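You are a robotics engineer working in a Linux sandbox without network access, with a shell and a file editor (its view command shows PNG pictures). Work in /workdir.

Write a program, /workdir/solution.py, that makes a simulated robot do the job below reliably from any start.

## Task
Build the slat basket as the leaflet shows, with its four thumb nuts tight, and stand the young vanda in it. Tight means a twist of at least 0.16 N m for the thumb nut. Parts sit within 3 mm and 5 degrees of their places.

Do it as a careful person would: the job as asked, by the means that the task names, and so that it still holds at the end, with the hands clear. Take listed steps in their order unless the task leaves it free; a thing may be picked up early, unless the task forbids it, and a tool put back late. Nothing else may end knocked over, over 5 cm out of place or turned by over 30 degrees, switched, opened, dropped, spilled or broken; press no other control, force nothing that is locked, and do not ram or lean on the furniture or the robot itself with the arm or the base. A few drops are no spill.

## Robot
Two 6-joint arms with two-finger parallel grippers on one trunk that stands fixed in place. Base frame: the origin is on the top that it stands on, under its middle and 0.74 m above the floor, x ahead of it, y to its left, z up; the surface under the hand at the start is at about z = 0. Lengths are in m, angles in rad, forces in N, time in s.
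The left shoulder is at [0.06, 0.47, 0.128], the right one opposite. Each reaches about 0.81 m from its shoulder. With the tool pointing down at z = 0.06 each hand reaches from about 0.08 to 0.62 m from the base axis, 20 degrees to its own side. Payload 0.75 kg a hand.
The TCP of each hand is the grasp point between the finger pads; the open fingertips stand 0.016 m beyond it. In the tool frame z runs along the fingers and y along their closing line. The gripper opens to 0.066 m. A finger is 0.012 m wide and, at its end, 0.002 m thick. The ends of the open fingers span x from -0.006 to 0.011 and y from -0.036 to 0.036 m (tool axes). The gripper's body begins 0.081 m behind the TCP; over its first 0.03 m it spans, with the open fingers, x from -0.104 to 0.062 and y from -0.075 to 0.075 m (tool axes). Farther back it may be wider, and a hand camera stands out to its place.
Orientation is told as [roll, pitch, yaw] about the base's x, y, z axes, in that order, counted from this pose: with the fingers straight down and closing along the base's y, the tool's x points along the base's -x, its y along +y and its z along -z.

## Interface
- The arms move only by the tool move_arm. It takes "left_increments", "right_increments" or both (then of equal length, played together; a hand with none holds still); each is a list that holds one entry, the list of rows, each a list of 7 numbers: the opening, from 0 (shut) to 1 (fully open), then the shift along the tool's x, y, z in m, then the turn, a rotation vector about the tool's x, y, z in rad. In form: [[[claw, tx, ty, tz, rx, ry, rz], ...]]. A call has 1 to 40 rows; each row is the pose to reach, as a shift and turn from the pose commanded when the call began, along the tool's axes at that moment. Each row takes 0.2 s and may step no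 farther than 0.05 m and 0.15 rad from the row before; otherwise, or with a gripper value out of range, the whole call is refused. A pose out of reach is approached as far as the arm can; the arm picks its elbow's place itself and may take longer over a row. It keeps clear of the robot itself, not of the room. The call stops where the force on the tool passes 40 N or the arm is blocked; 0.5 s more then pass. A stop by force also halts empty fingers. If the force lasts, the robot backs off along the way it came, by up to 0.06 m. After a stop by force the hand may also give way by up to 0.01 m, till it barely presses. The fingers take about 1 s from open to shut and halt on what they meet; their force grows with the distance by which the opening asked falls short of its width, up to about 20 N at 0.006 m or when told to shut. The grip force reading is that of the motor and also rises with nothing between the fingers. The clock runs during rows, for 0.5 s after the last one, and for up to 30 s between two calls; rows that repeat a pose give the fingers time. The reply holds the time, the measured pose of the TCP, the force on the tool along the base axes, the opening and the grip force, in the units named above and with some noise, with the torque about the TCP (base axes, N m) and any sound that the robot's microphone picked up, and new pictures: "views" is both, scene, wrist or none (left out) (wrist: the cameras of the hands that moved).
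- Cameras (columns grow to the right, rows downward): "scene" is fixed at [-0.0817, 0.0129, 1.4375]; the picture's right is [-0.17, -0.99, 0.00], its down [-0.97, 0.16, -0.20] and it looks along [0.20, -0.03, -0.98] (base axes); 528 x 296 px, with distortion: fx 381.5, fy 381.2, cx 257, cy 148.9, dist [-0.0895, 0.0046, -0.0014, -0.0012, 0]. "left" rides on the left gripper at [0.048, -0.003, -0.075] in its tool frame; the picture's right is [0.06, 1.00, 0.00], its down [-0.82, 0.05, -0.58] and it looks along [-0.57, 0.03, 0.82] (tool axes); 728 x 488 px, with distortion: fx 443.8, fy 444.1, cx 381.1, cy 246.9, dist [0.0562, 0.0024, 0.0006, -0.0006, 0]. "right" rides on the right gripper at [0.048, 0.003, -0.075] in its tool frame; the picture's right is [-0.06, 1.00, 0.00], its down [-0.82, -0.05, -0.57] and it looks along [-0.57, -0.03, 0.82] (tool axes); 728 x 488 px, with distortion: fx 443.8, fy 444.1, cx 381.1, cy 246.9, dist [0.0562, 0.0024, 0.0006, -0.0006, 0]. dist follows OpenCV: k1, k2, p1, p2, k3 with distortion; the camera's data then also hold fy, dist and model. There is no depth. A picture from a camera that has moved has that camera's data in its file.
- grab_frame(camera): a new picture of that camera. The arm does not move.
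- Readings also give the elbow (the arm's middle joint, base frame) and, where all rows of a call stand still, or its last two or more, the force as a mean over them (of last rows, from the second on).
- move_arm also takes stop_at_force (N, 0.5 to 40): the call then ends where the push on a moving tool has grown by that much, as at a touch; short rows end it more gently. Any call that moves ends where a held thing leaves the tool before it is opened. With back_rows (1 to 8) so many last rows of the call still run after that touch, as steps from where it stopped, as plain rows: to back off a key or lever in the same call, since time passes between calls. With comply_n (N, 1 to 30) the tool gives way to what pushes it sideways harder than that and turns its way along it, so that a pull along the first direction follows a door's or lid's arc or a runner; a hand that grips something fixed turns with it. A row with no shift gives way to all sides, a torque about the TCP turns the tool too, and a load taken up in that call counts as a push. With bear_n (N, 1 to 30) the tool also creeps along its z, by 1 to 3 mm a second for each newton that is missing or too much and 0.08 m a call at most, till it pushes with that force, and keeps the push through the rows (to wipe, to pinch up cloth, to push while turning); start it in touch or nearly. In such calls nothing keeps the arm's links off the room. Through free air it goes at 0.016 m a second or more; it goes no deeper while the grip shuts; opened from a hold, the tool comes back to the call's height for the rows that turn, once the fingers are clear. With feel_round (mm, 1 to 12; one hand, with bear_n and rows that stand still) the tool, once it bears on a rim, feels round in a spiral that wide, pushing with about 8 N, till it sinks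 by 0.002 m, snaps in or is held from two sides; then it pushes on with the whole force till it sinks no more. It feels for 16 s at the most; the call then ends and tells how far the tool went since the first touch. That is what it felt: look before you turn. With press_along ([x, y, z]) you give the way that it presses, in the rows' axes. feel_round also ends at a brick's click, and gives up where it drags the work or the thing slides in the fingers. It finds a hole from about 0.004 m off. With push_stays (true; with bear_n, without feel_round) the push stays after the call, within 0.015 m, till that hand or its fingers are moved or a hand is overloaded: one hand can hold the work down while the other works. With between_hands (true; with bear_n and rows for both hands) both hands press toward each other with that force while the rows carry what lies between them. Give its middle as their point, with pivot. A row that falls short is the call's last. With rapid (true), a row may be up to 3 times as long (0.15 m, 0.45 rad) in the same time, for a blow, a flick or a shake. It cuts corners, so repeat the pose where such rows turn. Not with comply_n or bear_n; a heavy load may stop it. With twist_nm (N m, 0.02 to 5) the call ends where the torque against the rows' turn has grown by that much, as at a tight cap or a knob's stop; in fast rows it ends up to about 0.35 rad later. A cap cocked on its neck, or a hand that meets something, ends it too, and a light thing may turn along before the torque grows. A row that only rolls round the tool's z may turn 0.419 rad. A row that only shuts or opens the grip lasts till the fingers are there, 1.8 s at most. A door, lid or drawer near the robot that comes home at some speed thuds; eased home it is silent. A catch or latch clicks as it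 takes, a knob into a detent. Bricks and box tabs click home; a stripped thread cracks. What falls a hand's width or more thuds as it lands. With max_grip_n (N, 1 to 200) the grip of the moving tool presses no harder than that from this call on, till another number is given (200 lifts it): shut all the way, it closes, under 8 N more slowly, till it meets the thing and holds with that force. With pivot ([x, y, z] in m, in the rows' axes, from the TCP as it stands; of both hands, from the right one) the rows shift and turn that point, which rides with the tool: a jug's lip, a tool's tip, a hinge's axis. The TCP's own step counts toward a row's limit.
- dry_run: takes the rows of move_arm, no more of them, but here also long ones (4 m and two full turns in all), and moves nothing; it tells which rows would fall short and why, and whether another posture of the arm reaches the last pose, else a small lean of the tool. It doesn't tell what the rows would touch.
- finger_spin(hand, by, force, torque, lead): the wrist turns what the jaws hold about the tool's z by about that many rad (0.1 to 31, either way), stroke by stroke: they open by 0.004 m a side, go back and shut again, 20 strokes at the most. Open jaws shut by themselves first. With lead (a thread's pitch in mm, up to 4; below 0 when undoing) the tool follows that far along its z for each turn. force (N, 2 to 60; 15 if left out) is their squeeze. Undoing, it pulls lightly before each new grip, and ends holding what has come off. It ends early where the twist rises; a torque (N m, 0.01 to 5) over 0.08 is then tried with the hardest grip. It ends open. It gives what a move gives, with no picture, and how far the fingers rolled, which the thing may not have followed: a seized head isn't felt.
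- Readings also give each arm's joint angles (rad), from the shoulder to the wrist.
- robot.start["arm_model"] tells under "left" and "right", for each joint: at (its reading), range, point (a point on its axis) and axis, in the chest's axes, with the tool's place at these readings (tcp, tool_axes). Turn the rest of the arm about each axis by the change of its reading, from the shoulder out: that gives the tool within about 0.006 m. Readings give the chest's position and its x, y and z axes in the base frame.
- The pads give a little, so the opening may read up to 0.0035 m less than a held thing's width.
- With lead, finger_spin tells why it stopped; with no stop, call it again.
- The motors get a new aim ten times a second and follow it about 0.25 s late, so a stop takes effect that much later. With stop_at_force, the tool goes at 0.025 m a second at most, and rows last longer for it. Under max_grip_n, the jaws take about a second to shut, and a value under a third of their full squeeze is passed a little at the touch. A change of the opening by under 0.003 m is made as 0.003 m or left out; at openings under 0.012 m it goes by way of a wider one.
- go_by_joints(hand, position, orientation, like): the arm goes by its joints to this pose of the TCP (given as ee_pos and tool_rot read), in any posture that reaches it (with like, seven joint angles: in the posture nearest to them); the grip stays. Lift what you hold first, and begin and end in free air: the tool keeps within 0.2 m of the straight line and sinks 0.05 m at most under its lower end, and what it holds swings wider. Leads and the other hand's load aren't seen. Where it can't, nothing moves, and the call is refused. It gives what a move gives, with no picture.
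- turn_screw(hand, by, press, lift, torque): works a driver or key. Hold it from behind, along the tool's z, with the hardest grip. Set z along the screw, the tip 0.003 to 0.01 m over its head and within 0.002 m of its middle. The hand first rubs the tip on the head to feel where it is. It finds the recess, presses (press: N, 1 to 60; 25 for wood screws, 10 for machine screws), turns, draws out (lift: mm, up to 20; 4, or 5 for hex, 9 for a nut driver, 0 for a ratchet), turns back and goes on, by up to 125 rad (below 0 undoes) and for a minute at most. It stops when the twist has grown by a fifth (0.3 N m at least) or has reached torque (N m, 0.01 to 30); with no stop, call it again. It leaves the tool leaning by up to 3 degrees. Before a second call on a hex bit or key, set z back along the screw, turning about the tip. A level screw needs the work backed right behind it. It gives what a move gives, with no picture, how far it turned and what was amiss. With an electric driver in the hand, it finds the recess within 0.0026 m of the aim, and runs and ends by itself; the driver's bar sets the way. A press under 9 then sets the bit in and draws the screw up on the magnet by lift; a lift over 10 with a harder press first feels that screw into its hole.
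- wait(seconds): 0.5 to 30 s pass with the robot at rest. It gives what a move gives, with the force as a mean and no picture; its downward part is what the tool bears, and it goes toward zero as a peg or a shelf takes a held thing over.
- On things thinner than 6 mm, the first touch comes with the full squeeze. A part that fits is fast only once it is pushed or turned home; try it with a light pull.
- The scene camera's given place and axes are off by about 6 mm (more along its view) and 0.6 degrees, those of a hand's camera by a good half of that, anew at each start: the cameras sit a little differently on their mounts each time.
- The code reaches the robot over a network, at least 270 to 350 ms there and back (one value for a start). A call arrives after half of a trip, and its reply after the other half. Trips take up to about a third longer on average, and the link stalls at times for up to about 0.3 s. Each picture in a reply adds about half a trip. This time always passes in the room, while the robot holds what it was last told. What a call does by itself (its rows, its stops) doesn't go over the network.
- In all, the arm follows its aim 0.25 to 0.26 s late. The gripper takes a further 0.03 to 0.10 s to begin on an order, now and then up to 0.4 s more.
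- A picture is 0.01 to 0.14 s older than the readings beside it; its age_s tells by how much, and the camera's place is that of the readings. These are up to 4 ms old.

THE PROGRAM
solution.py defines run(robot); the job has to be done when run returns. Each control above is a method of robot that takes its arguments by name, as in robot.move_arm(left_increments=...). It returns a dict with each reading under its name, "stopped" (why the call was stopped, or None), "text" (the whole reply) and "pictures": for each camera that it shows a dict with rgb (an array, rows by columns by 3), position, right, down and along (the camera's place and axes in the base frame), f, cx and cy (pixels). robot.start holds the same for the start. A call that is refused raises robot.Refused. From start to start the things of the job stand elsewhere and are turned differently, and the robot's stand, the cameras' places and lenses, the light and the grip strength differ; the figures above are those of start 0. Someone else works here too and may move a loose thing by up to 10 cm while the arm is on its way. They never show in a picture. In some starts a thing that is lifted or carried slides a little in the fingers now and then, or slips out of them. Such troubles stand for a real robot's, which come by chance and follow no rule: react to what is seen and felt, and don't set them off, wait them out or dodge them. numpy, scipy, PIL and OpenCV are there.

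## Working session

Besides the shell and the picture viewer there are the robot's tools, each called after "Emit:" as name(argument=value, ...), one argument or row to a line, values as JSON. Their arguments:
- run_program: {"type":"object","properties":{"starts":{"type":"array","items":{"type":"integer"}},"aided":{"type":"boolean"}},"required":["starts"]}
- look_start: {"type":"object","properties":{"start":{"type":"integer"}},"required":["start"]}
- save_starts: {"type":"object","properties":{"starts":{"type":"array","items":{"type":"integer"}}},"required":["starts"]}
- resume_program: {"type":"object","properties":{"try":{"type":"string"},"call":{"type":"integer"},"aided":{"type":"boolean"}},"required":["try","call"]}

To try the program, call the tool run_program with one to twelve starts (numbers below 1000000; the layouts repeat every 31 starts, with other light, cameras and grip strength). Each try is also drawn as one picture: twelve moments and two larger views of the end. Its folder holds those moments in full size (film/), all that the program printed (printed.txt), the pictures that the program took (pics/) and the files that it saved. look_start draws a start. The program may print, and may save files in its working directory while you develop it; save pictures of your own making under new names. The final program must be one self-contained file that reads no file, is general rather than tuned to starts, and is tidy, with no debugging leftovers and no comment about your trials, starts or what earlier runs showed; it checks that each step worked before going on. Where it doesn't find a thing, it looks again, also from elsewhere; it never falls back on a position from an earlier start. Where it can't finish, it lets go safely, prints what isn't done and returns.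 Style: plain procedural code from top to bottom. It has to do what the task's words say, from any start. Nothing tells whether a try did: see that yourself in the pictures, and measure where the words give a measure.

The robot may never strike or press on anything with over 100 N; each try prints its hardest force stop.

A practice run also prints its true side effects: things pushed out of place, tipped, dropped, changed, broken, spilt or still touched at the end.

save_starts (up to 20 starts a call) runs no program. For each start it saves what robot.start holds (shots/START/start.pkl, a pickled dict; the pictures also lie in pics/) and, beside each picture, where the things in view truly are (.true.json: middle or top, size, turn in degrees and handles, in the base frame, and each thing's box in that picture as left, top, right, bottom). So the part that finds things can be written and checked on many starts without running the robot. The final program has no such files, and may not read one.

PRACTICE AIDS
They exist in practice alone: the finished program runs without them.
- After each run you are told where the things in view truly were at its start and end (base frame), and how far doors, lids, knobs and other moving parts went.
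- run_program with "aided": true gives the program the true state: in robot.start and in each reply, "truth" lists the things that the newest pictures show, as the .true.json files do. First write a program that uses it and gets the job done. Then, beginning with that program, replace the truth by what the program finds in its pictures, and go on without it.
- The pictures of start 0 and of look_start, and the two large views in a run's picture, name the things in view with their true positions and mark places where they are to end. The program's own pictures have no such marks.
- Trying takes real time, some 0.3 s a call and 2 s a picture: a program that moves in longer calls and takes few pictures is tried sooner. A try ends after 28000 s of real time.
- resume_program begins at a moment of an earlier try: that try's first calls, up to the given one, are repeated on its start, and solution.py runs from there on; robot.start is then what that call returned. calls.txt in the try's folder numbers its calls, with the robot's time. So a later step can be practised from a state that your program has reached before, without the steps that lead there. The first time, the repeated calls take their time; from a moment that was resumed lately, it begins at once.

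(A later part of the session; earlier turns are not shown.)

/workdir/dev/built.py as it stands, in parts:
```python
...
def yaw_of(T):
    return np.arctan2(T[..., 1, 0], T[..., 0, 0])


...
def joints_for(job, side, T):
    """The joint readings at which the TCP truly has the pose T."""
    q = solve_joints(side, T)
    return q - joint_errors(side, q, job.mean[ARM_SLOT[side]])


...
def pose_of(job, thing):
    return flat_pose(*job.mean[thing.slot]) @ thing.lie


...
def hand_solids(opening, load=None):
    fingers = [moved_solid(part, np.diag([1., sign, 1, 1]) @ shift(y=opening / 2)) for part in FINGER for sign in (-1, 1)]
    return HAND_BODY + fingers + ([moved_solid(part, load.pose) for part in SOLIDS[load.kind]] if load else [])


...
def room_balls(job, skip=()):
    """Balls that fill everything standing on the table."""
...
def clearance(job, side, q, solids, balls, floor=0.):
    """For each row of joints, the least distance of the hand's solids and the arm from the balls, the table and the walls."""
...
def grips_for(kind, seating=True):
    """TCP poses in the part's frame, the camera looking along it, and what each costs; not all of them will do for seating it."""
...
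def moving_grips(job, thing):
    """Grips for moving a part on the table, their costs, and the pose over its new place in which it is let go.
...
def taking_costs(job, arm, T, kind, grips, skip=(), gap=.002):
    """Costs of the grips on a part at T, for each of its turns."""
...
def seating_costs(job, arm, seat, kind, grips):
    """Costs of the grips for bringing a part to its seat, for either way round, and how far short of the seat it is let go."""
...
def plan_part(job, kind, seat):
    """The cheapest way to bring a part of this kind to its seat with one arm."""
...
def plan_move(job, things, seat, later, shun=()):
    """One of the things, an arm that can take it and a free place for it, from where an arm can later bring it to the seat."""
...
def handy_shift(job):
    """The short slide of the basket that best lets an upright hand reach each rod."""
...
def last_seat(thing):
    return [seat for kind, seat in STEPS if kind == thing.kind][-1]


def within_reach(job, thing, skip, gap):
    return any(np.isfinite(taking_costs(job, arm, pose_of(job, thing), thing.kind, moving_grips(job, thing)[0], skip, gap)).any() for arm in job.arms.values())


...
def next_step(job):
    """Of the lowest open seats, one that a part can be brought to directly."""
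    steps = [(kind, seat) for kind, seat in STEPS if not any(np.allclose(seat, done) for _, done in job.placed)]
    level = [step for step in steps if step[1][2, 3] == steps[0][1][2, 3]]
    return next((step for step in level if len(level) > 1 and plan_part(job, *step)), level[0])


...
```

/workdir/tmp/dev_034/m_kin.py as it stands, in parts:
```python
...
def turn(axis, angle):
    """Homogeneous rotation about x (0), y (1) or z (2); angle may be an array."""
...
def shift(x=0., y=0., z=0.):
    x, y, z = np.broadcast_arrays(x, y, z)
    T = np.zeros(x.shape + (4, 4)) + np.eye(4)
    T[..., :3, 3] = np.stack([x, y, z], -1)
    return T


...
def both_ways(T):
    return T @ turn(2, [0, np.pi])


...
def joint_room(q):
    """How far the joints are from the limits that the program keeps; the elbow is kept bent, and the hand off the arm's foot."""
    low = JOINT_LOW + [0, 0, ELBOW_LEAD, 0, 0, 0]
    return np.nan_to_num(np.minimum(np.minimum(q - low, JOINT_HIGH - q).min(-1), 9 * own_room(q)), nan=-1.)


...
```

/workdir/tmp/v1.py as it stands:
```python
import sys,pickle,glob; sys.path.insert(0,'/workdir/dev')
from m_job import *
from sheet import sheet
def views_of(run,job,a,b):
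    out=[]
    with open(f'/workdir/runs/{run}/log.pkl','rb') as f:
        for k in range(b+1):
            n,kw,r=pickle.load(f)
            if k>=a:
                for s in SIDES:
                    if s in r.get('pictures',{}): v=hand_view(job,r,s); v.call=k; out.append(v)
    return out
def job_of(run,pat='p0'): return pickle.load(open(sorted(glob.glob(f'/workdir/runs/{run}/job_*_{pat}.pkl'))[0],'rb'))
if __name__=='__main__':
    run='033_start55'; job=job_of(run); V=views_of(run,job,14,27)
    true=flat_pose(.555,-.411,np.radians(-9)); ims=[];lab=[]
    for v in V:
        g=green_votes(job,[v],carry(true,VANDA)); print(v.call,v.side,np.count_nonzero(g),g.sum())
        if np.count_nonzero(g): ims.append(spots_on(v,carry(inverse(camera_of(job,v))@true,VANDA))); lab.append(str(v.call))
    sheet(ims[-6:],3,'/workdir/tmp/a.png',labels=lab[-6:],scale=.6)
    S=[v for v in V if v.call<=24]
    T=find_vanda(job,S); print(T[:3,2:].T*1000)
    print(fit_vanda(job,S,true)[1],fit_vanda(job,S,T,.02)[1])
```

View /workdir/tmp/a.png

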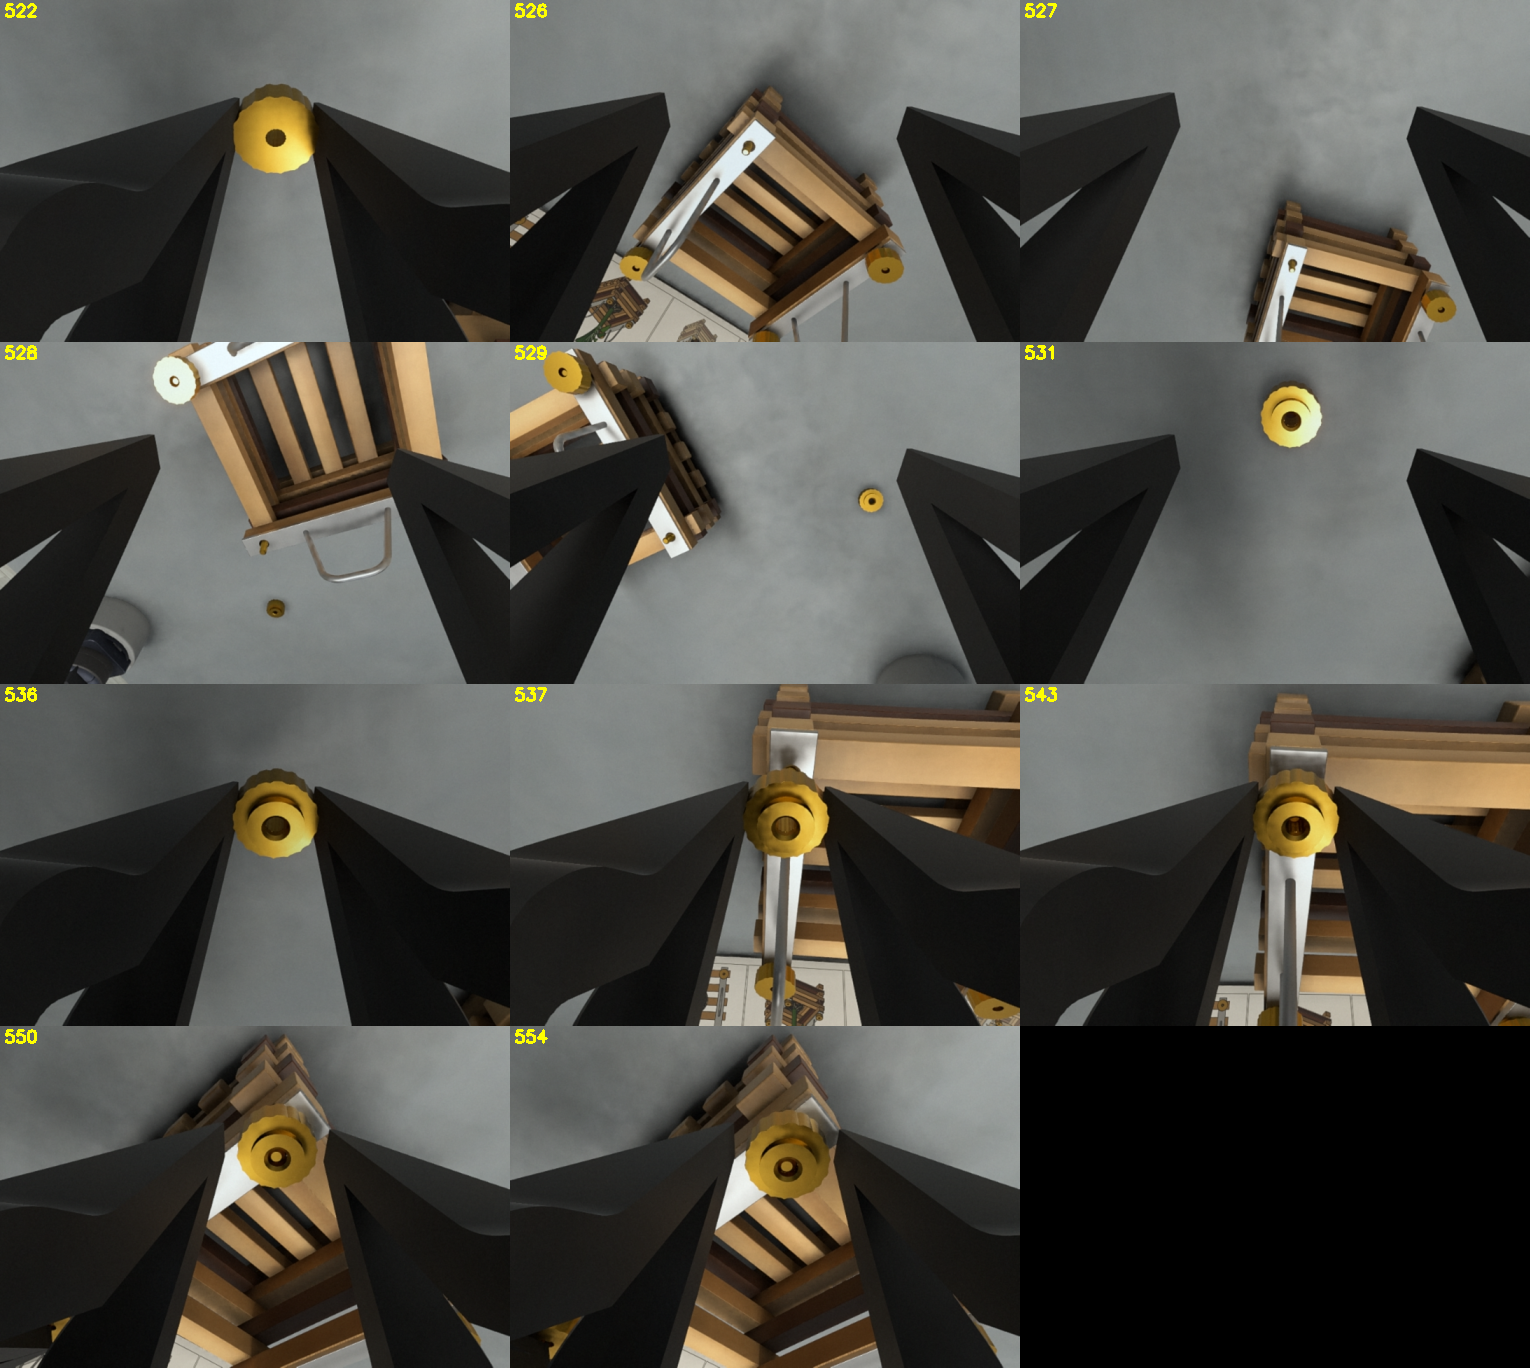

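```bash
cd /workdir && cat dev/m_plan.py dev/m_look.py
```

```text
from m_est import *

# ---------------------------------------------------------------- keeping clear: the hand as solids, the room as balls

TRAVEL_GAP, ABOVE_ALL, ROOM_HALF_WIDTH, SHELF_DEPTH = .02, .215, .69, .36
LEAFLET_HALF_WIDTH, LEAFLET_TALL, LEAFLET_LEAN = .213, .32, .42


def frustum(z0, first, z1, second):
    """Outward planes and corners of the solid between two rectangles (x from, x to, y from, y to), z0 > z1."""
    planes = [[0, 0, 1, -z0], [0, 0, -1, z1]]
    for k in range(4):
        slope = (second[k] - first[k]) / (z1 - z0)
        planes.append(np.array([k < 2, k >= 2, -slope, slope * z0 - first[k]]) * (-1, 1)[k % 2] / np.hypot(1, slope))
    return np.array(planes), np.array([[r[i], r[j], z] for z, r in ((z0, first), (z1, second)) for i in (0, 1) for j in (2, 3)])


def block(x0, x1, y0, y1, z0, z1):
    return frustum(z1, (x0, x1, y0, y1), z0, (x0, x1, y0, y1))


def moved_solid(solid, T):
    return solid[0] @ inverse(T), carry(T, solid[1])


HAND_BODY = [block(-.021, .024, -.078, .078, -.102, -.073), block(.042, .065, -.012, .012, -.095, -.072), block(.02, .045, -.008, .008, -.092, -.08),
             block(-.112, -.035, -.028, .028, -.145, -.096), block(-.038, .038, -.038, .038, -.235, -.09)]
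FINGER = [frustum(.0165, (-.003, .01, 0, .003), -.045, (-.027, .031, .002, .029)), block(-.027, .031, .002, .029, -.074, -.045)]
SOLIDS = {'pale': [block(-.075, .075, -.008, .008, 0, SLAT_TALL)], 'nut': [block(-.011, .011, -.011, .011, 0, NUT_TALL)],
          'strap': [block(-.075, .075, -.008, .008, 0, STRAP_TALL), block(-.027, .027, -.002, .002, 0, .061)],
          'vanda': [block(-.027, .027, -.027, .027, 0, .05), block(-.083, .083, -.016, .016, .115, .2)]}
SOLIDS['dark'] = SOLIDS['pale']


def hand_solids(opening, load=None):
    fingers = [moved_solid(part, np.diag([1., sign, 1, 1]) @ shift(y=opening / 2)) for part in FINGER for sign in (-1, 1)]
    return HAND_BODY + fingers + ([moved_solid(part, load.pose) for part in SOLIDS[load.kind]] if load else [])


def chain(a, b, radius, step=None):
    count = int(norm(np.subtract(b, a)) / (step or radius)) + 2
    return np.c_[np.linspace(a, b, count), np.full(count, radius)]


def moved_balls(balls, T):
    return np.c_[carry(T, balls[:, :3]), balls[:, 3]]


SLAT_BALLS = chain((-.067, 0, .0055), (.067, 0, .0055), .009)
BALLS = {'pale': SLAT_BALLS, 'dark': SLAT_BALLS, 'nut': np.array([[0, 0, .002, .0135]]),
         'strap': np.vstack([chain((-.068, 0, -.005), (.068, 0, -.005), .01)] + [chain(a, b, .0025, .007) for a, b in zip(HOOP, HOOP[1:])]),
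         'vanda': np.vstack([[[0, 0, .022, .031]], chain((0, 0, .05), (0, 0, .15), .0075)]
                            + [chain((0, 0, .128), (side * x, 0, z), .012) for x, z in ((.045, .142), (.05, .168), (.032, .185), (.01, .19)) for side in (-1, 1)]
                            + [chain((side * .045, 0, .142), (side * .072, 0, .142), .012) for side in (-1, 1)]),
         'base': np.vstack([moved_balls(SLAT_BALLS, shift(y=y)) for y in (-PITCH, PITCH)]
                           + [moved_balls(SLAT_BALLS, flat_pose(x, 0, np.pi / 2, SLAT_TALL)) for x in (-.029, 0, .029)]
                           + [chain((x, y, .016), (x, y, ROD_TOP - .0025), .0025, .007) for x, y in CORNERS])}
FIXTURES = np.vstack([[[0, 0, .02, .055], [-.005, 0, .07, .042]], chain((-.02, 0, .1), (-.05, 0, .7), .028)]
                     + [np.array([[0, 0, -.2, .232], [0, 0, .04, .066], [0, 0, .12, .06], [-.1, 0, 0, .06]]) + [*at[:2], 0, 0] for at in SHOULDER.values()])


def leaflet_balls(T):
    edge = LEAFLET_HALF_WIDTH - .018
    rows = [chain((0, -edge, up), (0, edge, up), .02, .022) for up in np.linspace(.005, LEAFLET_TALL - .015, 15)]
    foot = [chain((.03, y, -.01), (.16, y, -.01), .02) for y in (-edge, edge)]
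    return moved_balls(np.vstack([moved_balls(np.vstack(rows), turn(1, LEAFLET_LEAN) @ shift(x=.018)), *foot]), T)


def true_frames(job, side, q):
    return arm_frames(side, q + joint_errors(side, q, job.mean[ARM_SLOT[side]]))


def arm_balls(job, arm):
    shoulder, elbow, wrist, tcp = true_frames(job, arm.side, arm.q)
    hand = [chain((0, 0, 0), (0, 0, -.06), .035), chain((0, -.045, -.105), (0, .045, -.105), .04), chain((.04, 0, -.095), (-.075, 0, -.125), .04), chain((0, 0, -.14), (0, 0, -.2), .055)]
    return np.vstack([chain(shoulder[:3, 3], elbow[:3, 3], .055), chain(elbow[:3, 3], wrist[:3, 3], .05), moved_balls(np.vstack(hand), tcp)])


def other_arm(job, arm):
    return job.arms[SIDES[arm.side == 'left']]


def room_balls(job, skip=()):
    """Balls that fill everything standing on the table."""
    things = [thing for thing in job.things if not among(thing, skip)]
    balls = [FIXTURES, job.leaflet_balls] + [moved_balls(BALLS[thing.kind], pose_of(job, thing)) for thing in things]
    if among(job.base, things):
        balls += [moved_balls(BALLS[kind], pose_of(job, job.base) @ seat) for kind, seat in job.placed]
    return np.vstack(balls)


def gap_to_segment(a, b, balls):
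    way, offset = (b - a)[:, None], balls[:, :3] - a[:, None]
    along = np.clip((offset * way).sum(-1) / (way * way).sum(-1), 0, 1)
    return (norm(offset - along[..., None] * way) - balls[:, 3]).min(1, initial=1.)


def clearance(job, side, q, solids, balls, floor=0.):
    """For each row of joints, the least distance of the hand's solids and the arm from the balls, the table and the walls."""
    if np.size(q) > 6 * 200:
        return np.concatenate([clearance(job, side, q[k:k + 200], solids, balls, floor) for k in range(0, len(q), 200)])
    shoulder, elbow, wrist, tcp = true_frames(job, side, np.atleast_2d(q))
    planes, corners = np.array([solid[0] for solid in solids], np.float32), carry(tcp, np.vstack([solid[1] for solid in solids]))
    low, high = corners.min((0, 1)) - .04, corners.max((0, 1)) + .04
    near = balls[((balls[:, :3] + balls[:, 3:] > low) & (balls[:, :3] - balls[:, 3:] < high)).all(1)]
    local = carry(inverse(tcp), near[:, :3]).astype(np.float32)
    beyond = [np.maximum(*[local @ planes[:, j, :3].T + planes[:, j, 3] for j in (k, k + 1)]) for k in (0, 2, 4)]
    depth = np.sqrt(sum(np.maximum(b, 0) ** 2 for b in beyond)) + np.minimum(np.max(beyond, 0), 0)
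    tall = balls[(balls[:, 2] + balls[:, 3] > .07) & (norm(balls[:, :2] - SHOULDER[side][:2]) > .01)]
    room = carry(inverse(job.room), corners)
    return np.min([(depth - near[:, 3:]).min((1, 2), initial=.04), corners[..., 2].min(1) - floor,
                   ROOM_HALF_WIDTH - np.abs(room[..., 1]).max(1), SHELF_DEPTH - room[..., 0].max(1),
                   gap_to_segment(shoulder[:, :3, 3], elbow[:, :3, 3], tall) - .06, gap_to_segment(elbow[:, :3, 3], wrist[:, :3, 3], tall) - .04], 0)


def dense_path(side, path, step=.012):
    rows = [path[:1]]
    for a, b in zip(path, path[1:]):
        rows.append(np.linspace(a, b, int(np.abs(b - a) @ [.45, .45, .3, .2, .2, .1] / step) + 2)[1:])
    return np.vstack(rows)


def keeps_clear(job, trip, path):
    """Whether a joint path keeps the travel gap, less only near the trip's ends."""
    q = dense_path(trip.side, np.vstack(path))
    if own_room(q).min() < trip.own_room:
        return False
    need = np.minimum(TRAVEL_GAP, (trip.gaps + .15 * norm(forward(trip.side, q)[:, None, :3, 3] - trip.tips)).min(1))
    return all((clearance(job, trip.side, q[k::4], trip.solids, trip.balls, trip.floor) >= need[k::4]).all() for k in range(min(4, len(q))))


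def way_out(job, trip, q):
    """Joints from which the hand can come straight down, or in along its fingers, to q."""
    T = forward(trip.side, q)
    outs = solve_joints(trip.side, np.array([pose for d in (.11, .07, .04) for pose in (shift(z=d) @ T, T @ shift(z=-d))]))
    return next((out for out in [*outs, q - [0, .15, 0, 0, 0, 0]] if joint_room(out) > .03 and keeps_clear(job, trip, [q, out])), q)


def route(job, arm, goal, floor=0.):
    """Joint waypoints to the goal; None where there is no way."""
    ends = np.array([arm.q, goal])
    trip = Record(side=arm.side, solids=hand_solids(max(arm.opening, arm.width), arm.load), floor=floor, tips=forward(arm.side, ends)[:, :3, 3],
                  balls=np.vstack([room_balls(job), arm_balls(job, other_arm(job, arm))]))
    trip.gaps, trip.own_room = clearance(job, arm.side, ends, trip.solids, trip.balls, floor) - .0015, min(.025, own_room(ends).min() - .002)
    for count in (150, 500) if np.isfinite(goal).all() else ():
        first, last = ends if count < 500 else [way_out(job, trip, q) for q in ends]
        lifts = job.dice.normal([0, -.3, 0, 0, 0, 0], [.15, .25, .3, .1, .1, .2], (count, 2, 6)) * np.linspace(.15, 1.4, count)[:, None, None]
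        lifts[..., 4] -= lifts[..., 1] + lifts[..., 2]
        vias = first + np.sort(np.clip(job.dice.uniform(-.3, 1.3, (count, 2, 1)), 0, 1), 1) * (last - first) + lifts
        for via in [vias[0, :0]] + [via[k % 3 == 1:2 - (k % 3 == 2)] for k, via in enumerate(vias) if joint_room(via).min() > .03]:
            if keeps_clear(job, trip, [first, via, last]):
                return np.vstack([first, via, last, goal])
    return None


def blocked_sight(job, eye, points, skip=()):
    """Which points lie behind something tall."""
    balls = room_balls(job, skip)
    return gap_to_segment(np.broadcast_to(eye, points.shape), points, balls[balls[:, 2] + balls[:, 3] > .04]) < .004
from m_find import *

# ---------------------------------------------------------------- looking about

KIT = {'pale': 8, 'dark': 4, 'strap': 2, 'nut': 4, 'vanda': 1}


def free_hand(job, arm):
    """Gets the other arm out of the way."""
    if not other_arm(job, arm).load:
        park(job, other_arm(job, arm))


def shown_points(job, arm, poses, points, farthest):
    cameras = poses @ camera_mount(arm.side, job.mean[ARM_SLOT[arm.side]])
    seen = carry(inverse(cameras), points)
    return in_sight(job.open_view[arm.side], project(arm.view, seen), 22) & (norm(seen) < farthest) & (seen[..., 2] > .05)


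def look_at(job, arm, points, distance, weights=None, leans=(-.55, .1), unlike=(), least=.3, floor=0., haste=.05, bearing=None):
    """Takes a picture from where the open hand's camera shows most of the points; tells which those are."""
    weights, count = np.full(len(points), 1 / len(points)) if weights is None else weights, 900
    yaws = job.dice.uniform(-np.pi, np.pi, count) if bearing is None else bearing + np.pi * np.arange(count) + job.dice.uniform(-.3, .3, count)
    poses = hand_pose(0., 0., 0., yaws, job.dice.uniform(*leans, count), job.dice.uniform(-.25, .25, count))
    ray = pixel_rays(arm.view, arm.view.centre * job.dice.uniform([.9, .4], [1.1, 1.1], (count, 2)))
    aim = np.einsum('nij,nj->ni', poses[:, :3, :3], carry(MOUNT[arm.side], distance * ray / norm(ray)[:, None]))
    near = weights * np.exp(-np.maximum(norm(points[:, :2] - SHOULDER[arm.side][:2]), .55) / .05)
    poses[:, :3, 3] = points[job.dice.choice(len(points), count, p=near / near.sum())] - aim
    q = joints_for(job, arm.side, poses)
    poses, q = poses[joint_room(q) > .1], q[joint_room(q) > .1]
    shown = shown_points(job, arm, poses, points, 1.4 * distance)
    alike = sum(np.exp(-norm(poses[:, :3, 0] - T[:3, 0]) ** 2) + np.exp(-norm((poses[:, :3, 3] - T[:3, 3]) / .12) ** 2) for T in unlike)
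    score = shown @ weights - .4 * alike - haste * np.abs(q - arm.q) @ [2, 2, 2, 1, 1, 1]
    balls, solids = room_balls(job), hand_solids(FULL_OPEN)
    for k in np.argsort(-score):
        if shown[k] @ weights > least and clearance(job, arm.side, q[k], solids, balls, floor)[0] > TRAVEL_GAP:
            free_hand(job, arm)
            if travel(job, arm, q[k], True, floor, FULL_OPEN):
                return shown[k]
    return None


def base_looks(job, arm, points, distance, count, bearing=None):
    """Pictures of the points from different sides, till that many show the base; gives those with their fits."""
    poses, views, fits = [], [], []
    while len(fits) < count and len(poses) < len(fits) + 3:
        if look_at(job, arm, points, distance, leans=(-.5, .3), unlike=poses, floor=ABOVE_ALL, bearing=bearing) is None:
            break
        poses, views = poses + [tool_pose(job, arm)], views + [arm.view]
        learn_mount(job, arm.view)
        job.grey[arm.side] = table_grey(job, views)
        hide_fingers(job, arm.view)
        fit = find_base(job, arm.view)
        log('base look', arm.side, *(fit and (fit.count, fit.support, (camera_of(job, arm.view) @ fit.T)[:3, 3] * 1000) or ()))  #D
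        picture('base', overlay(arm.view, fit) if fit else arm.view.rgb)  #D
        fits += [(arm.view, fit)] * bool(fit)
    return fits


def meet_base(job):
    """Finds the base where both arms reach, gauges the arms on it and finds the leaflet; till then the hands keep short of the room's back."""
    for arm in 2 * list(job.arms.values()):
        for view, fit in base_looks(job, arm, patch((.2, .51), (-.27, .28)), .48, 1, 0.):
            job.things = []
            job.base = add_thing(job, 'base', camera_of(job, view) @ fit.T)
            job.room = shift(x=-.1) @ base_frame(job)
            left, right = [base_looks(job, each, carry(pose_of(job, job.base), BASE[0][::9, :3]), .38, 3) for each in job.arms.values()]
            if left and right:
                prior = job.cover.copy()
                for _ in range(3):
                    job.cover = prior.copy()
                    for seen, found in left + right:
                        learn(job, seen, [(job.base, facing_like(job, seen, job.base, found))])
                log('base', job.mean[job.base.slot] * 1000, *[np.degrees(job.mean[ARM_SLOT[s]][:6]) for s in SIDES])  #D
                meet_leaflet(job, [view] + [seen for seen, _ in left + right])
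                return True
    return False


def meet_leaflet(job, views):
    for arm in 2 * list(job.arms.values()):
        job.leaflet, clearness = find_leaflet(job, views)
        if clearness > .5:
            break
        if look_at(job, arm, carry(base_frame(job), patch((.1, .3), (-.27, .28))), .48, floor=ABOVE_ALL, bearing=0.) is not None:
            views.append(arm.view)
    job.room = base_frame(job)
    job.leaflet_balls = leaflet_balls(job.room @ shift(*job.leaflet))


def missing(job):
    """The kinds of which fewer have been found than the job still needs."""
    return [kind for kind, count in KIT.items() if sum(thing.kind == kind for thing in job.things) + sum(sort == kind for sort, _ in job.placed) < count]


def survey(job, rounds=3):
    """Looks over the whole table, and again from elsewhere while something is missing."""
    cells, views = table_cells(job), []
    need = np.ones(len(cells))
    for again in range(rounds):
        for arm in sorted(job.arms.values(), key=lambda arm: arm.parked):
            own = norm(cells[:, :2] - SHOULDER[arm.side][:2]) < norm(cells[:, :2] - SHOULDER[other_arm(job, arm).side][:2]) + .05
            for _ in range(8):
                shown = look_at(job, arm, cells, .44, (need + 1e-6) * own / 100, least=.14, floor=ABOVE_ALL, haste=.012)
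                if shown is None:
                    break
                need[shown] *= .12
                views.append(arm.view)
                note_things(job, arm.view)
                if again and not missing(job):
                    return True
        for kind in missing(job):
            if kind == 'vanda':
                meet_vanda(job, views)
            elif job.surveyed and views:
                meet_stray(job, views, kind)
        log('survey', len(views), [(kind, [thing.seen for thing in job.things if thing.kind == kind]) for kind in KIT])  #D
        job.surveyed = True
        if not missing(job):
            return True
        need = np.sqrt(need)
    return False


def look_round(job, place, radius=.13):
    """Pictures of the table round a place, from several sides, till nothing is missing."""
    cells, arm, poses, views = table_cells(job), nearest_arm(job, place), [], []
    cells = cells[norm(cells[:, :2] - place) < radius]
    weights = np.exp(-(norm(cells[:, :2] - place) / radius) ** 2)
    while len(views) < 3 and len(cells) and missing(job):
        shown = look_at(job, arm, cells, .33, weights / weights.sum(), unlike=poses, least=.15, floor=ABOVE_ALL * ('vanda' in missing(job)))
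        if shown is None:
            break
        weights[shown] *= .4
        poses, views = poses + [tool_pose(job, arm)], views + [arm.view]
        note_things(job, arm.view)
    log('look round', place * 1000, len(views), missing(job))  #D
    return views


def nearest_arm(job, place):
    return min(job.arms.values(), key=lambda arm: norm(SHOULDER[arm.side][:2] - place[:2]))


def gauge_vanda(job, T, floor=0.):
    """The vanda's pose from close pictures round T, two of them slanting under its leaves; None if it isn't there."""
    arm, poses, views = nearest_arm(job, T[:3, 3]), [], []
    for bearing in (yaw_of(T) - .85, yaw_of(T) + .85, None, None, None):
        leans, points = (-.4, .3) if bearing is None else (.25, .6), carry(T, BALLS['vanda'][:, :3])
        if len(views) < 3 and look_at(job, arm, points, .28, leans=leans, unlike=poses, least=.6, floor=floor, haste=.02, bearing=bearing) is not None:
            poses, views = poses + [tool_pose(job, arm)], views + [arm.view]
            if inside_basket(job, T):
                locate_basket(job, arm.view, [(VANDA_BOXES, inverse(camera_of(job, arm.view)) @ T)], .001)
    T, green = fit_vanda(job, views, T, .012)
    if green < .6 * len(views):
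        others = [fit_vanda(job, views, T, .03, True), find_vanda(job, views)]
        T, green = max((T, green + .1 * len(views)), *others, key=lambda fit: fit[1])
    T = centre_stem(job, views, T)
    log('gauge vanda', len(views), green, T[:3, 3] * 1000, np.degrees(yaw_of(T)), T[:3, 2] * 100)  #D
    for k, view in enumerate(views):  #D
        picture(f'vanda{k}', spots_on(view, carry(inverse(camera_of(job, view)) @ T, VANDA)))  #D
    return T if len(views) > 1 and green > .5 * len(views) else None


def spots_on(view, points):  #D
    im = view.rgb.copy()  #D
    for p in project(view, points):  #D
        cv2.circle(im, (int(p[0] * 16), int(p[1] * 16)), 24, (0, 255, 255), -1, cv2.LINE_AA, 4)  #D
    return im  #D


def meet_vanda(job, views):
    """Enters the vanda, if these pictures show it, or if it stands in the basket where it was last."""
    inside = 'vanda' in job.last_place and inside_basket(job, shift(*job.last_place['vanda']))
    T = gauge_vanda(job, pose_of(job, job.base) @ shift(z=FLOOR_TOP), ABOVE_ALL) if inside else None
    if T is None and views:
        T, green = find_vanda(job, views)
        T = gauge_vanda(job, T, ABOVE_ALL) if green > .5 else None
    if T is not None:
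        job.things = [thing for thing in job.things if thing is job.base or thing.seen > 2 or norm((pose_of(job, thing) - T)[:2, 3]) > .07]
        add_thing(job, 'vanda', T, stray=True)


def locate_basket(job, view, screens=(), doubt=.004):
    """Fits the basket as built so far, searching about as far as doubt; tells how well the picture agrees, None if it shows too little."""
    T, _, _, spread = expected(job, *camera_motion(job, view), job.base)
    spread = 4 * spread + body_spread(doubt, doubt, .0003, .002, .002, 7 * doubt)
    fit = search_fit(view, basket_shape(job), T, spread, int(3000 * doubt), .9 if screens else .72, screens, .04)
    log('basket fit', *(fit and (fit.count, fit.support, pose_twist(inverse(T) @ fit.T) * 1000) or ()))  #D
    if not fit or fit.count < 100:
        return None
    if fit.support > .62:
        picture('basket', overlay(view, fit))  #D
        learn(job, view, [(job.base, facing_like(job, view, job.base, fit))])
    return fit.support


def overlay(view, fit):  #D
    im, px = view.rgb.copy(), project(view, carry(fit.T, fit.points))  #D
    for p, m in zip(px, fit.matched):  #D
        cv2.circle(im, (int(p[0] * 16), int(p[1] * 16)), 20, (0, 255, 255) if m else (255, 0, 255), -1, cv2.LINE_AA, 4)  #D
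    return im  #D


def base_may_have_moved(job, by):
    job.cover[job.base.slot, job.base.slot] += np.diag([by, by, 8 * by]) ** 2
    job.base_known = False


def check_basket(job, arm, focus=None, unlike=()):
    """Looks at the basket till it has been fitted."""
    poses = list(unlike)
    for doubt in (.004, .012, .03, .06):
        points = carry(pose_of(job, job.base), BASE[0][::12, :3] if focus is None else np.vstack([BASE[0][::24, :3], focus]))
        if look_at(job, arm, points, .27 + 2 * doubt, unlike=poses, leans=(-.55, .2), haste=.12) is None:
            break
        poses.append(tool_pose(job, arm))
        job.base_known = (locate_basket(job, arm.view, doubt=doubt) or 0) > .62
        if job.base_known:
            return True
    return False
```

```bash
cd /workdir && cat > tmp/u2.py <<'E'
import sys; sys.path.insert(0,'/workdir/tmp')
from v1 import *
job=job_of('034_start83','p17')
for t in job.things: print(t.kind,t.name,pose_of(job,t)[:2,3]*1000,np.degrees(yaw_of(pose_of(job,t))),t.tries,t.seen)
print(job.leaflet)
nut=[t for t in job.things if t.kind=='nut'][0]; v=[t for t in job.things if t.kind=='vanda'][0]
for skip in ([nut],[nut,v],[nut,job.base],[nut,v,job.base]):
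    print([t.kind for t in skip],within_reach(job,nut,skip,.002),[np.min(taking_costs(job,a,pose_of(job,nut),'nut',moving_grips(job,nut)[0],skip)) for a in job.arms.values()])
kind,seat=next_step(job)
print(plan_part(job,kind,seat))
print([seating_costs(job,a,seat,'nut',grips_for('nut')[0])[0].ravel() for a in job.arms.values()], seat[:3,3])
print(plan_move(job,[nut],seat,job))
print(plan_move(job,[v],last_seat(v),job,[nut,job.base]))
E
python3 tmp/u2.py
```

```text
base 0 [352.8  27.7] -1.290296379030142 0 78
nut 8 [ 380.4 -114. ] -4.507772511945886 0 5
vanda 22 [ 315.9 -236. ] -21.311705874507602 0 2
[ 0.2 -0. ]
['nut'] True [np.float64(inf), np.float64(0.0)]
['nut', 'vanda'] True [np.float64(inf), np.float64(0.0)]
['nut', 'base'] True [np.float64(0.22663362007258225), np.float64(0.0)]
['nut', 'vanda', 'base'] True [np.float64(0.22663362007258225), np.float64(0.0)]
None
[array([inf, inf]), array([inf, inf])] [ 0.1 -0.1  0.1]
None
namespace(cost=np.float64(1.8773811393127438), arm=namespace(side='right', q=array([1.3, 0.5, 1. , 0.1, 1.4, 1.8]), command=array([1.3, 0.5, 1. , 0.1, 1.4, 1.8]), edge=array([ 1.,  1., -1.,  1., -1.,  1.]), sag=array([-0., -0., -0., -0.,  0., -0.]), play=array([0., 0., 0., 0., 0., 0.]), opening=0.066, width=0.0655, load=None, parked=False, view=namespace(rgb=array([[[141, 142, 136],
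        [140, 142, 137],
        [139, 141, 136],
        ...,
        [162, 165, 159],
        [159, 161, 156],
        [158, 160, 154]],

       [[143, 144, 139],
        [141, 143, 138],
        [141, 141, 137],
        ...,
        [161, 163, 158],
        [161, 163, 156],
        [157, 161, 154]],

       [[143, 144, 140],
        [141, 143, 138],
        [141, 142, 138],
        ...,
        [159, 162, 155],
        [160, 162, 156],
        [158, 161, 156]],

       ...,

       [[ 25,  25,  25],
        [ 24,  25,  26],
        [ 24,  24,  24],
        ...,
        [ 25,  26,  24],
        [ 27,  27,  25],
        [ 25,  25,  23]],

       [[ 27,  25,  27],
        [ 24,  23,  25],
        [ 25,  26,  24],
        ...,
        [ 25,  25,  24],
        [ 26,  26,  24],
        [ 24,  23,  23]],

       [[ 28,  28,  28],
        [ 26,  26,  27],
        [ 21,  21,  21],
        ...,
        [ 26,  26,  25],
        [ 26,  25,  25],
        [ 21,  21,  21]]], shape=(488, 728, 3), dtype=uint8), lab=array([[[59. , -2. ,  3.4],
        [58.8, -2. ,  3.2],
        [58.7, -1.8,  2.8],
        ...,
        [66.7, -2.4,  3.5],
        [66.2, -2.5,  3.6],
        [65.9, -2.6,  3.7]],

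       [[59.2, -1.9,  3.2],
        [59. , -1.9,  3.1],
        [58.8, -1.6,  2.9],
        ...,
        [66.5, -2.4,  3.6],
        [66.3, -2.6,  3.8],
        [66. , -2.8,  3.8]],

       [[59.2, -1.7,  2.8],
        [59. , -1.8,  2.8],
        [58.9, -1.8,  2.9],
        ...,
        [66.3, -2.6,  4. ],
        [66.3, -2.4,  3.6],
        [66. , -2.4,  3.2]],

       ...,

       [[ 8.9,  0. , -0.4],
        [ 8.8, -0.1, -0.4],
        [ 8.6, -0.4,  0.1],
        ...,
        [ 9. , -0.7,  1.5],
        [ 9.2, -0.4,  1.6],
        [ 8.8, -0.2,  1.4]],

       [[ 8.9,  1. , -0.9],
        [ 8.6,  0.5, -0.7],
        [ 8.5, -0.4,  0.3],
        ...,
        [ 8.7, -0.3,  1. ],
        [ 8.8, -0.2,  1.2],
        [ 8.4, -0. ,  0.9]],

       [[ 9.3,  0.8, -0.7],
        [ 8.7,  0.5, -0.6],
        [ 8.2, -0.3,  0.2],
        ...,
        [ 8.8, -0.1,  0.8],
        [ 8.6,  0.1,  0.8],
        [ 8. ,  0.2,  0.5]]], shape=(488, 728, 3), dtype=float32), focal=array([443.8, 444.1]), centre=array([381.1, 246.9]), dist=array([ 0.1,  0. ,  0. , -0. ,  0. ]), masked=array([[False, False, False, ..., False, False, False],
       [False, False, False, ..., False, False, False],
       [False, False, False, ..., False, False, False],
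       ...,
       [ True,  True,  True, ...,  True,  True,  True],
       [ True,  True,  True, ...,  True,  True,  True],
       [ True,  True,  True, ...,  True,  True,  True]], shape=(488, 728)), side='right', q=array([1.3, 0.5, 1. , 0.1, 1.4, 1.8]), width=0.0655), barred=[], angles=[1.262, 0.534, 0.0, 0.991, 0.099, 1.443, 1.778], force=array([ -4.5, -13.1,  -1.9]), moment=array([-0.2,  0. ,  0.1])), thing=namespace(kind='vanda', slot=slice(38, 41, None), stray=True, seen=2, missed=0, tries=0, name=22, lie=array([[ 1., -0.,  0.,  0.],
       [ 0.,  1.,  0.,  0.],
       [ 0.,  0.,  1.,  0.],
       [ 0.,  0.,  0.,  1.]])), end=array([[ 1., -0.,  0.,  0.],
       [ 0.,  1.,  0.,  0.],
       [ 0.,  0.,  1.,  0.],
       [ 0.,  0.,  0.,  1.]]), grip=array([[-1. ,  0. ,  0. ,  0. ],
       [ 0. ,  1. ,  0. ,  0. ],
       [-0. ,  0. , -1. ,  0.1],
       [ 0. ,  0. ,  0. ,  1. ]]), rest=array([[1., 0., 0., 0.],
       [0., 1., 0., 0.],
       [0., 0., 1., 0.],
       [0., 0., 0., 1.]]), spot=array([[-0.9, -0.4,  0. ,  0.3],
       [ 0.4, -0.9,  0. , -0.4],
       [ 0. ,  0. ,  1. ,  0. ],
       [ 0. ,  0. ,  0. ,  1. ]]))
```

```bash
cd /workdir && cat > tmp/u2.py <<'E'
import sys; sys.path.insert(0,'/workdir/tmp')
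from v1 import *
np.set_printoptions(precision=3,suppress=True,linewidth=170)
for pat in ('p12','p13','p14','p17'):
  job=job_of('034_start83',pat); print(pat,job.mean[job.base.slot])
  seat=NUT_SEATS[1]; g=grips_for('nut')[0]
  if pat=='p12': print(handy_shift(job)[:2,3],seat[:3,3])
  for a in job.arms.values():
    for way in pose_of(job,job.base)@both_ways(seat):
        poses=way@turn(2,np.linspace(-STROKE,STROKE,7))@g
        q=joints_for(job,a.side,shift(z=np.array([0,.026]))[:,None]@poses)
        print(a.side,joint_room(q).min(0),np.nan_to_num(q[1,3]))
        if np.isfinite(q).all() and joint_room(q).min()>0: print('   ',clearance(job,a.side,q[0],hand_solids(.03),room_balls(job,[job.base]),-.01),clearance(job,a.side,q[0],hand_solids(.03),job.leaflet_balls,-.01))
E
python3 tmp/u2.py; sed -n 1,126p dev/m_kin.py
```

```text
p12 [ 0.354  0.026 -0.01 ]
[-0.01  -0.005] [ 0.06 -0.06  0.1 ]
left [-1. -1. -1. -1. -1. -1. -1.] [0. 0. 0. 0. 0. 0.]
left [-1. -1. -1. -1. -1. -1. -1.] [0. 0. 0. 0. 0. 0.]
right [0.062 0.053 0.043 0.034 0.027 0.021 0.019] [0.855 0.876 0.45  0.096 1.807 0.954]
    [0.04 0.04 0.04 0.04 0.04 0.04 0.04] [0.04 0.04 0.04 0.04 0.04 0.04 0.04]
right [ 0.051  0.061  0.07   0.078  0.084  0.088 -0.066] [ 0.859  0.853  0.494  0.096  1.786 -2.184]
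p13 [0.35  0.026 0.014]
left [-1. -1. -1. -1. -1. -1. -1.] [0. 0. 0. 0. 0. 0.]
left [-1. -1. -1. -1. -1. -1. -1.] [0. 0. 0. 0. 0. 0.]
right [0.071 0.061 0.052 0.043 0.036 0.032 0.03 ] [0.859 0.872 0.46  0.096 1.802 0.934]
    [0.04 0.04 0.04 0.04 0.04 0.04 0.04] [0.04 0.04 0.04 0.04 0.04 0.04 0.04]
right [ 0.061  0.071  0.079  0.087  0.093  0.097 -0.086] [ 0.863  0.849  0.503  0.096  1.782 -2.204]
p14 [0.351 0.025 0.012]
left [-1. -1. -1. -1. -1. -1. -1.] [0. 0. 0. 0. 0. 0.]
left [-1. -1. -1. -1. -1. -1. -1.] [0. 0. 0. 0. 0. 0.]
right [0.073 0.064 0.054 0.046 0.039 0.034 0.032] [0.857 0.871 0.462 0.096 1.801 0.934]
    [0.04 0.04 0.04 0.04 0.04 0.04 0.04] [0.04 0.04 0.04 0.04 0.04 0.04 0.04]
right [ 0.064  0.073  0.082  0.089  0.095  0.099 -0.085] [ 0.862  0.848  0.505  0.096  1.78  -2.203]
p17 [ 0.353  0.028 -0.023]
left [-1. -1. -1. -1. -1. -1. -1.] [0. 0. 0. 0. 0. 0.]
left [-1. -1. -1. -1. -1. -1. -1.] [0. 0. 0. 0. 0. 0.]
right [0.065 0.055 0.045 0.036 0.029 0.024 0.021] [0.857 0.875 0.452 0.097 1.806 0.969]
    [0.04 0.04 0.04 0.04 0.04 0.04 0.04] [0.04 0.04 0.04 0.04 0.04 0.04 0.04]
right [ 0.052  0.062  0.071  0.079  0.085  0.09  -0.05 ] [ 0.861  0.853  0.495  0.097  1.786 -2.168]
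import cv2
import numpy as np
from types import SimpleNamespace as Record
from scipy.linalg import block_diag
from scipy.spatial.transform import Rotation
from dbg import log, checkpoint, picture  #D

SIDES = ('left', 'right')
SHOULDER = {'left': np.array([.06, .47, .128]), 'right': np.array([.06, -.47, .128])}
UPPER_ARM, ELBOW_LEAD, FOREARM, HAND = np.hypot(.0596, .3), np.arctan2(.0596, .3), .3, .1997
JOINT_LOW = np.array([-2.9, -1.6, .22, -2.0, .3, -2.95])
JOINT_HIGH = np.array([2.9, 1.17, 3.0, 2.0, 2.11, 2.95])
DOWN = np.diag([-1., 1., -1., 1.])
FINGERTIP, FULL_OPEN = .016, .066
HAND_REACH = np.array([[x, side * y, z, r] for x, y, z, r in ((0, .04, -.026, .039), (-.12, .038, -.123, .007), (0, .037, -.083, .065)) for side in (-1, 1)])


# ---------------------------------------------------------------- poses

def turn(axis, angle):
    """Homogeneous rotation about x (0), y (1) or z (2); angle may be an array."""
    angle = np.asarray(angle, float)
    i, j = (axis + 1) % 3, (axis + 2) % 3
    T = np.zeros(angle.shape + (4, 4))
    T[..., axis, axis] = T[..., 3, 3] = 1
    T[..., i, i] = T[..., j, j] = np.cos(angle)
    T[..., j, i] = np.sin(angle)
    T[..., i, j] = -np.sin(angle)
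    return T


def shift(x=0., y=0., z=0.):
    x, y, z = np.broadcast_arrays(x, y, z)
    T = np.zeros(x.shape + (4, 4)) + np.eye(4)
    T[..., :3, 3] = np.stack([x, y, z], -1)
    return T


def flat_pose(x, y, yaw, z=0.):
    return shift(x, y, z) @ turn(2, yaw)


def twist_pose(v):
    T = shift(*v[:3])
    T[:3, :3] = cv2.Rodrigues(np.array(v[3:6], float))[0]
    return T


def pose_twist(T):
    return np.r_[T[:3, 3], Rotation.from_matrix(T[:3, :3]).as_rotvec()]


def inverse(T):
    return np.linalg.inv(T)


def carry(T, points):
    return np.asarray(points) @ np.swapaxes(T[..., :3, :3], -1, -2) + T[..., None, :3, 3]


def yaw_of(T):
    return np.arctan2(T[..., 1, 0], T[..., 0, 0])


def both_ways(T):
    return T @ turn(2, [0, np.pi])


def wrap(angle, period=2 * np.pi):
    return (angle + period / 2) % period - period / 2


def norm(v):
    return np.linalg.norm(v, axis=-1)


# ---------------------------------------------------------------- arm geometry

def arm_frames(side, q):
    """Frames at the shoulder, the elbow, the wrist and the TCP."""
    q = np.asarray(q)
    shoulder = shift(*SHOULDER[side]) @ turn(2, q[..., 0]) @ turn(1, q[..., 1])
    elbow = shoulder @ shift(.0596, 0, .3) @ turn(1, q[..., 2])
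    wrist = elbow @ shift(z=FOREARM) @ turn(2, q[..., 3]) @ turn(1, q[..., 4])
    return shoulder, elbow, wrist, wrist @ turn(2, q[..., 5]) @ shift(z=HAND)


def forward(side, q):
    return arm_frames(side, q)[3]


def solve_joints(side, T):
    """Elbow-up joint angles for TCP poses; nan where the arm is too short."""
    w = T[..., :3, 3] - HAND * T[..., :3, 2] - SHOULDER[side]
    reach, q1 = norm(w), np.arctan2(w[..., 1], w[..., 0])
    cosine = (reach ** 2 - UPPER_ARM ** 2 - FOREARM ** 2) / (2 * UPPER_ARM * FOREARM)
    bend = np.where(np.abs(cosine) < 1, np.arccos(np.clip(cosine, -1, 1)), np.nan)
    upper = np.arctan2(norm(w[..., :2]), w[..., 2]) - np.arctan2(FOREARM * np.sin(bend), UPPER_ARM + FOREARM * np.cos(bend))
    R = turn(1, -upper - bend) @ turn(2, -q1) @ T
    return np.stack([q1, upper - ELBOW_LEAD, bend + ELBOW_LEAD, np.arctan2(R[..., 1, 2], R[..., 0, 2]),
                     np.arctan2(norm(R[..., :2, 2]), R[..., 2, 2]), np.arctan2(R[..., 2, 1], -R[..., 2, 0])], -1)


def own_room(q):
    """How far the hand is from where the robot stops it short of the arm's own foot and upper arm."""
    _, elbow, _, tcp = arm_frames('left', q)
    centres, upper = carry(tcp, HAND_REACH[:, :3]) - SHOULDER['left'], elbow[..., None, :3, 3] - SHOULDER['left']
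    along = np.clip((centres * upper).sum(-1, keepdims=True) / UPPER_ARM ** 2, 0, 1)
    return (np.minimum(norm(centres + [0, 0, .099]) - .101, norm(centres - along * upper) - .031) - HAND_REACH[:, 3]).min(-1)


def joint_room(q):
    """How far the joints are from the limits that the program keeps; the elbow is kept bent, and the hand off the arm's foot."""
    low = JOINT_LOW + [0, 0, ELBOW_LEAD, 0, 0, 0]
    return np.nan_to_num(np.minimum(np.minimum(q - low, JOINT_HIGH - q).min(-1), 9 * own_room(q)), nan=-1.)


def read_pose(reply, side):
    T = shift(*reply[side + '_ee_pos'])
    T[:3, :3] = Rotation.from_euler('xyz', reply[side + '_tool_rot']).as_matrix()
    return T @ DOWN


def hand_pose(x, y, z, yaw, lean=0., sway=0.):
    """Fingers down, the camera looking towards yaw; lean tips the fingers that way."""
    return flat_pose(x, y, yaw, z) @ turn(1, -np.asarray(lean)) @ turn(0, sway) @ DOWN
```

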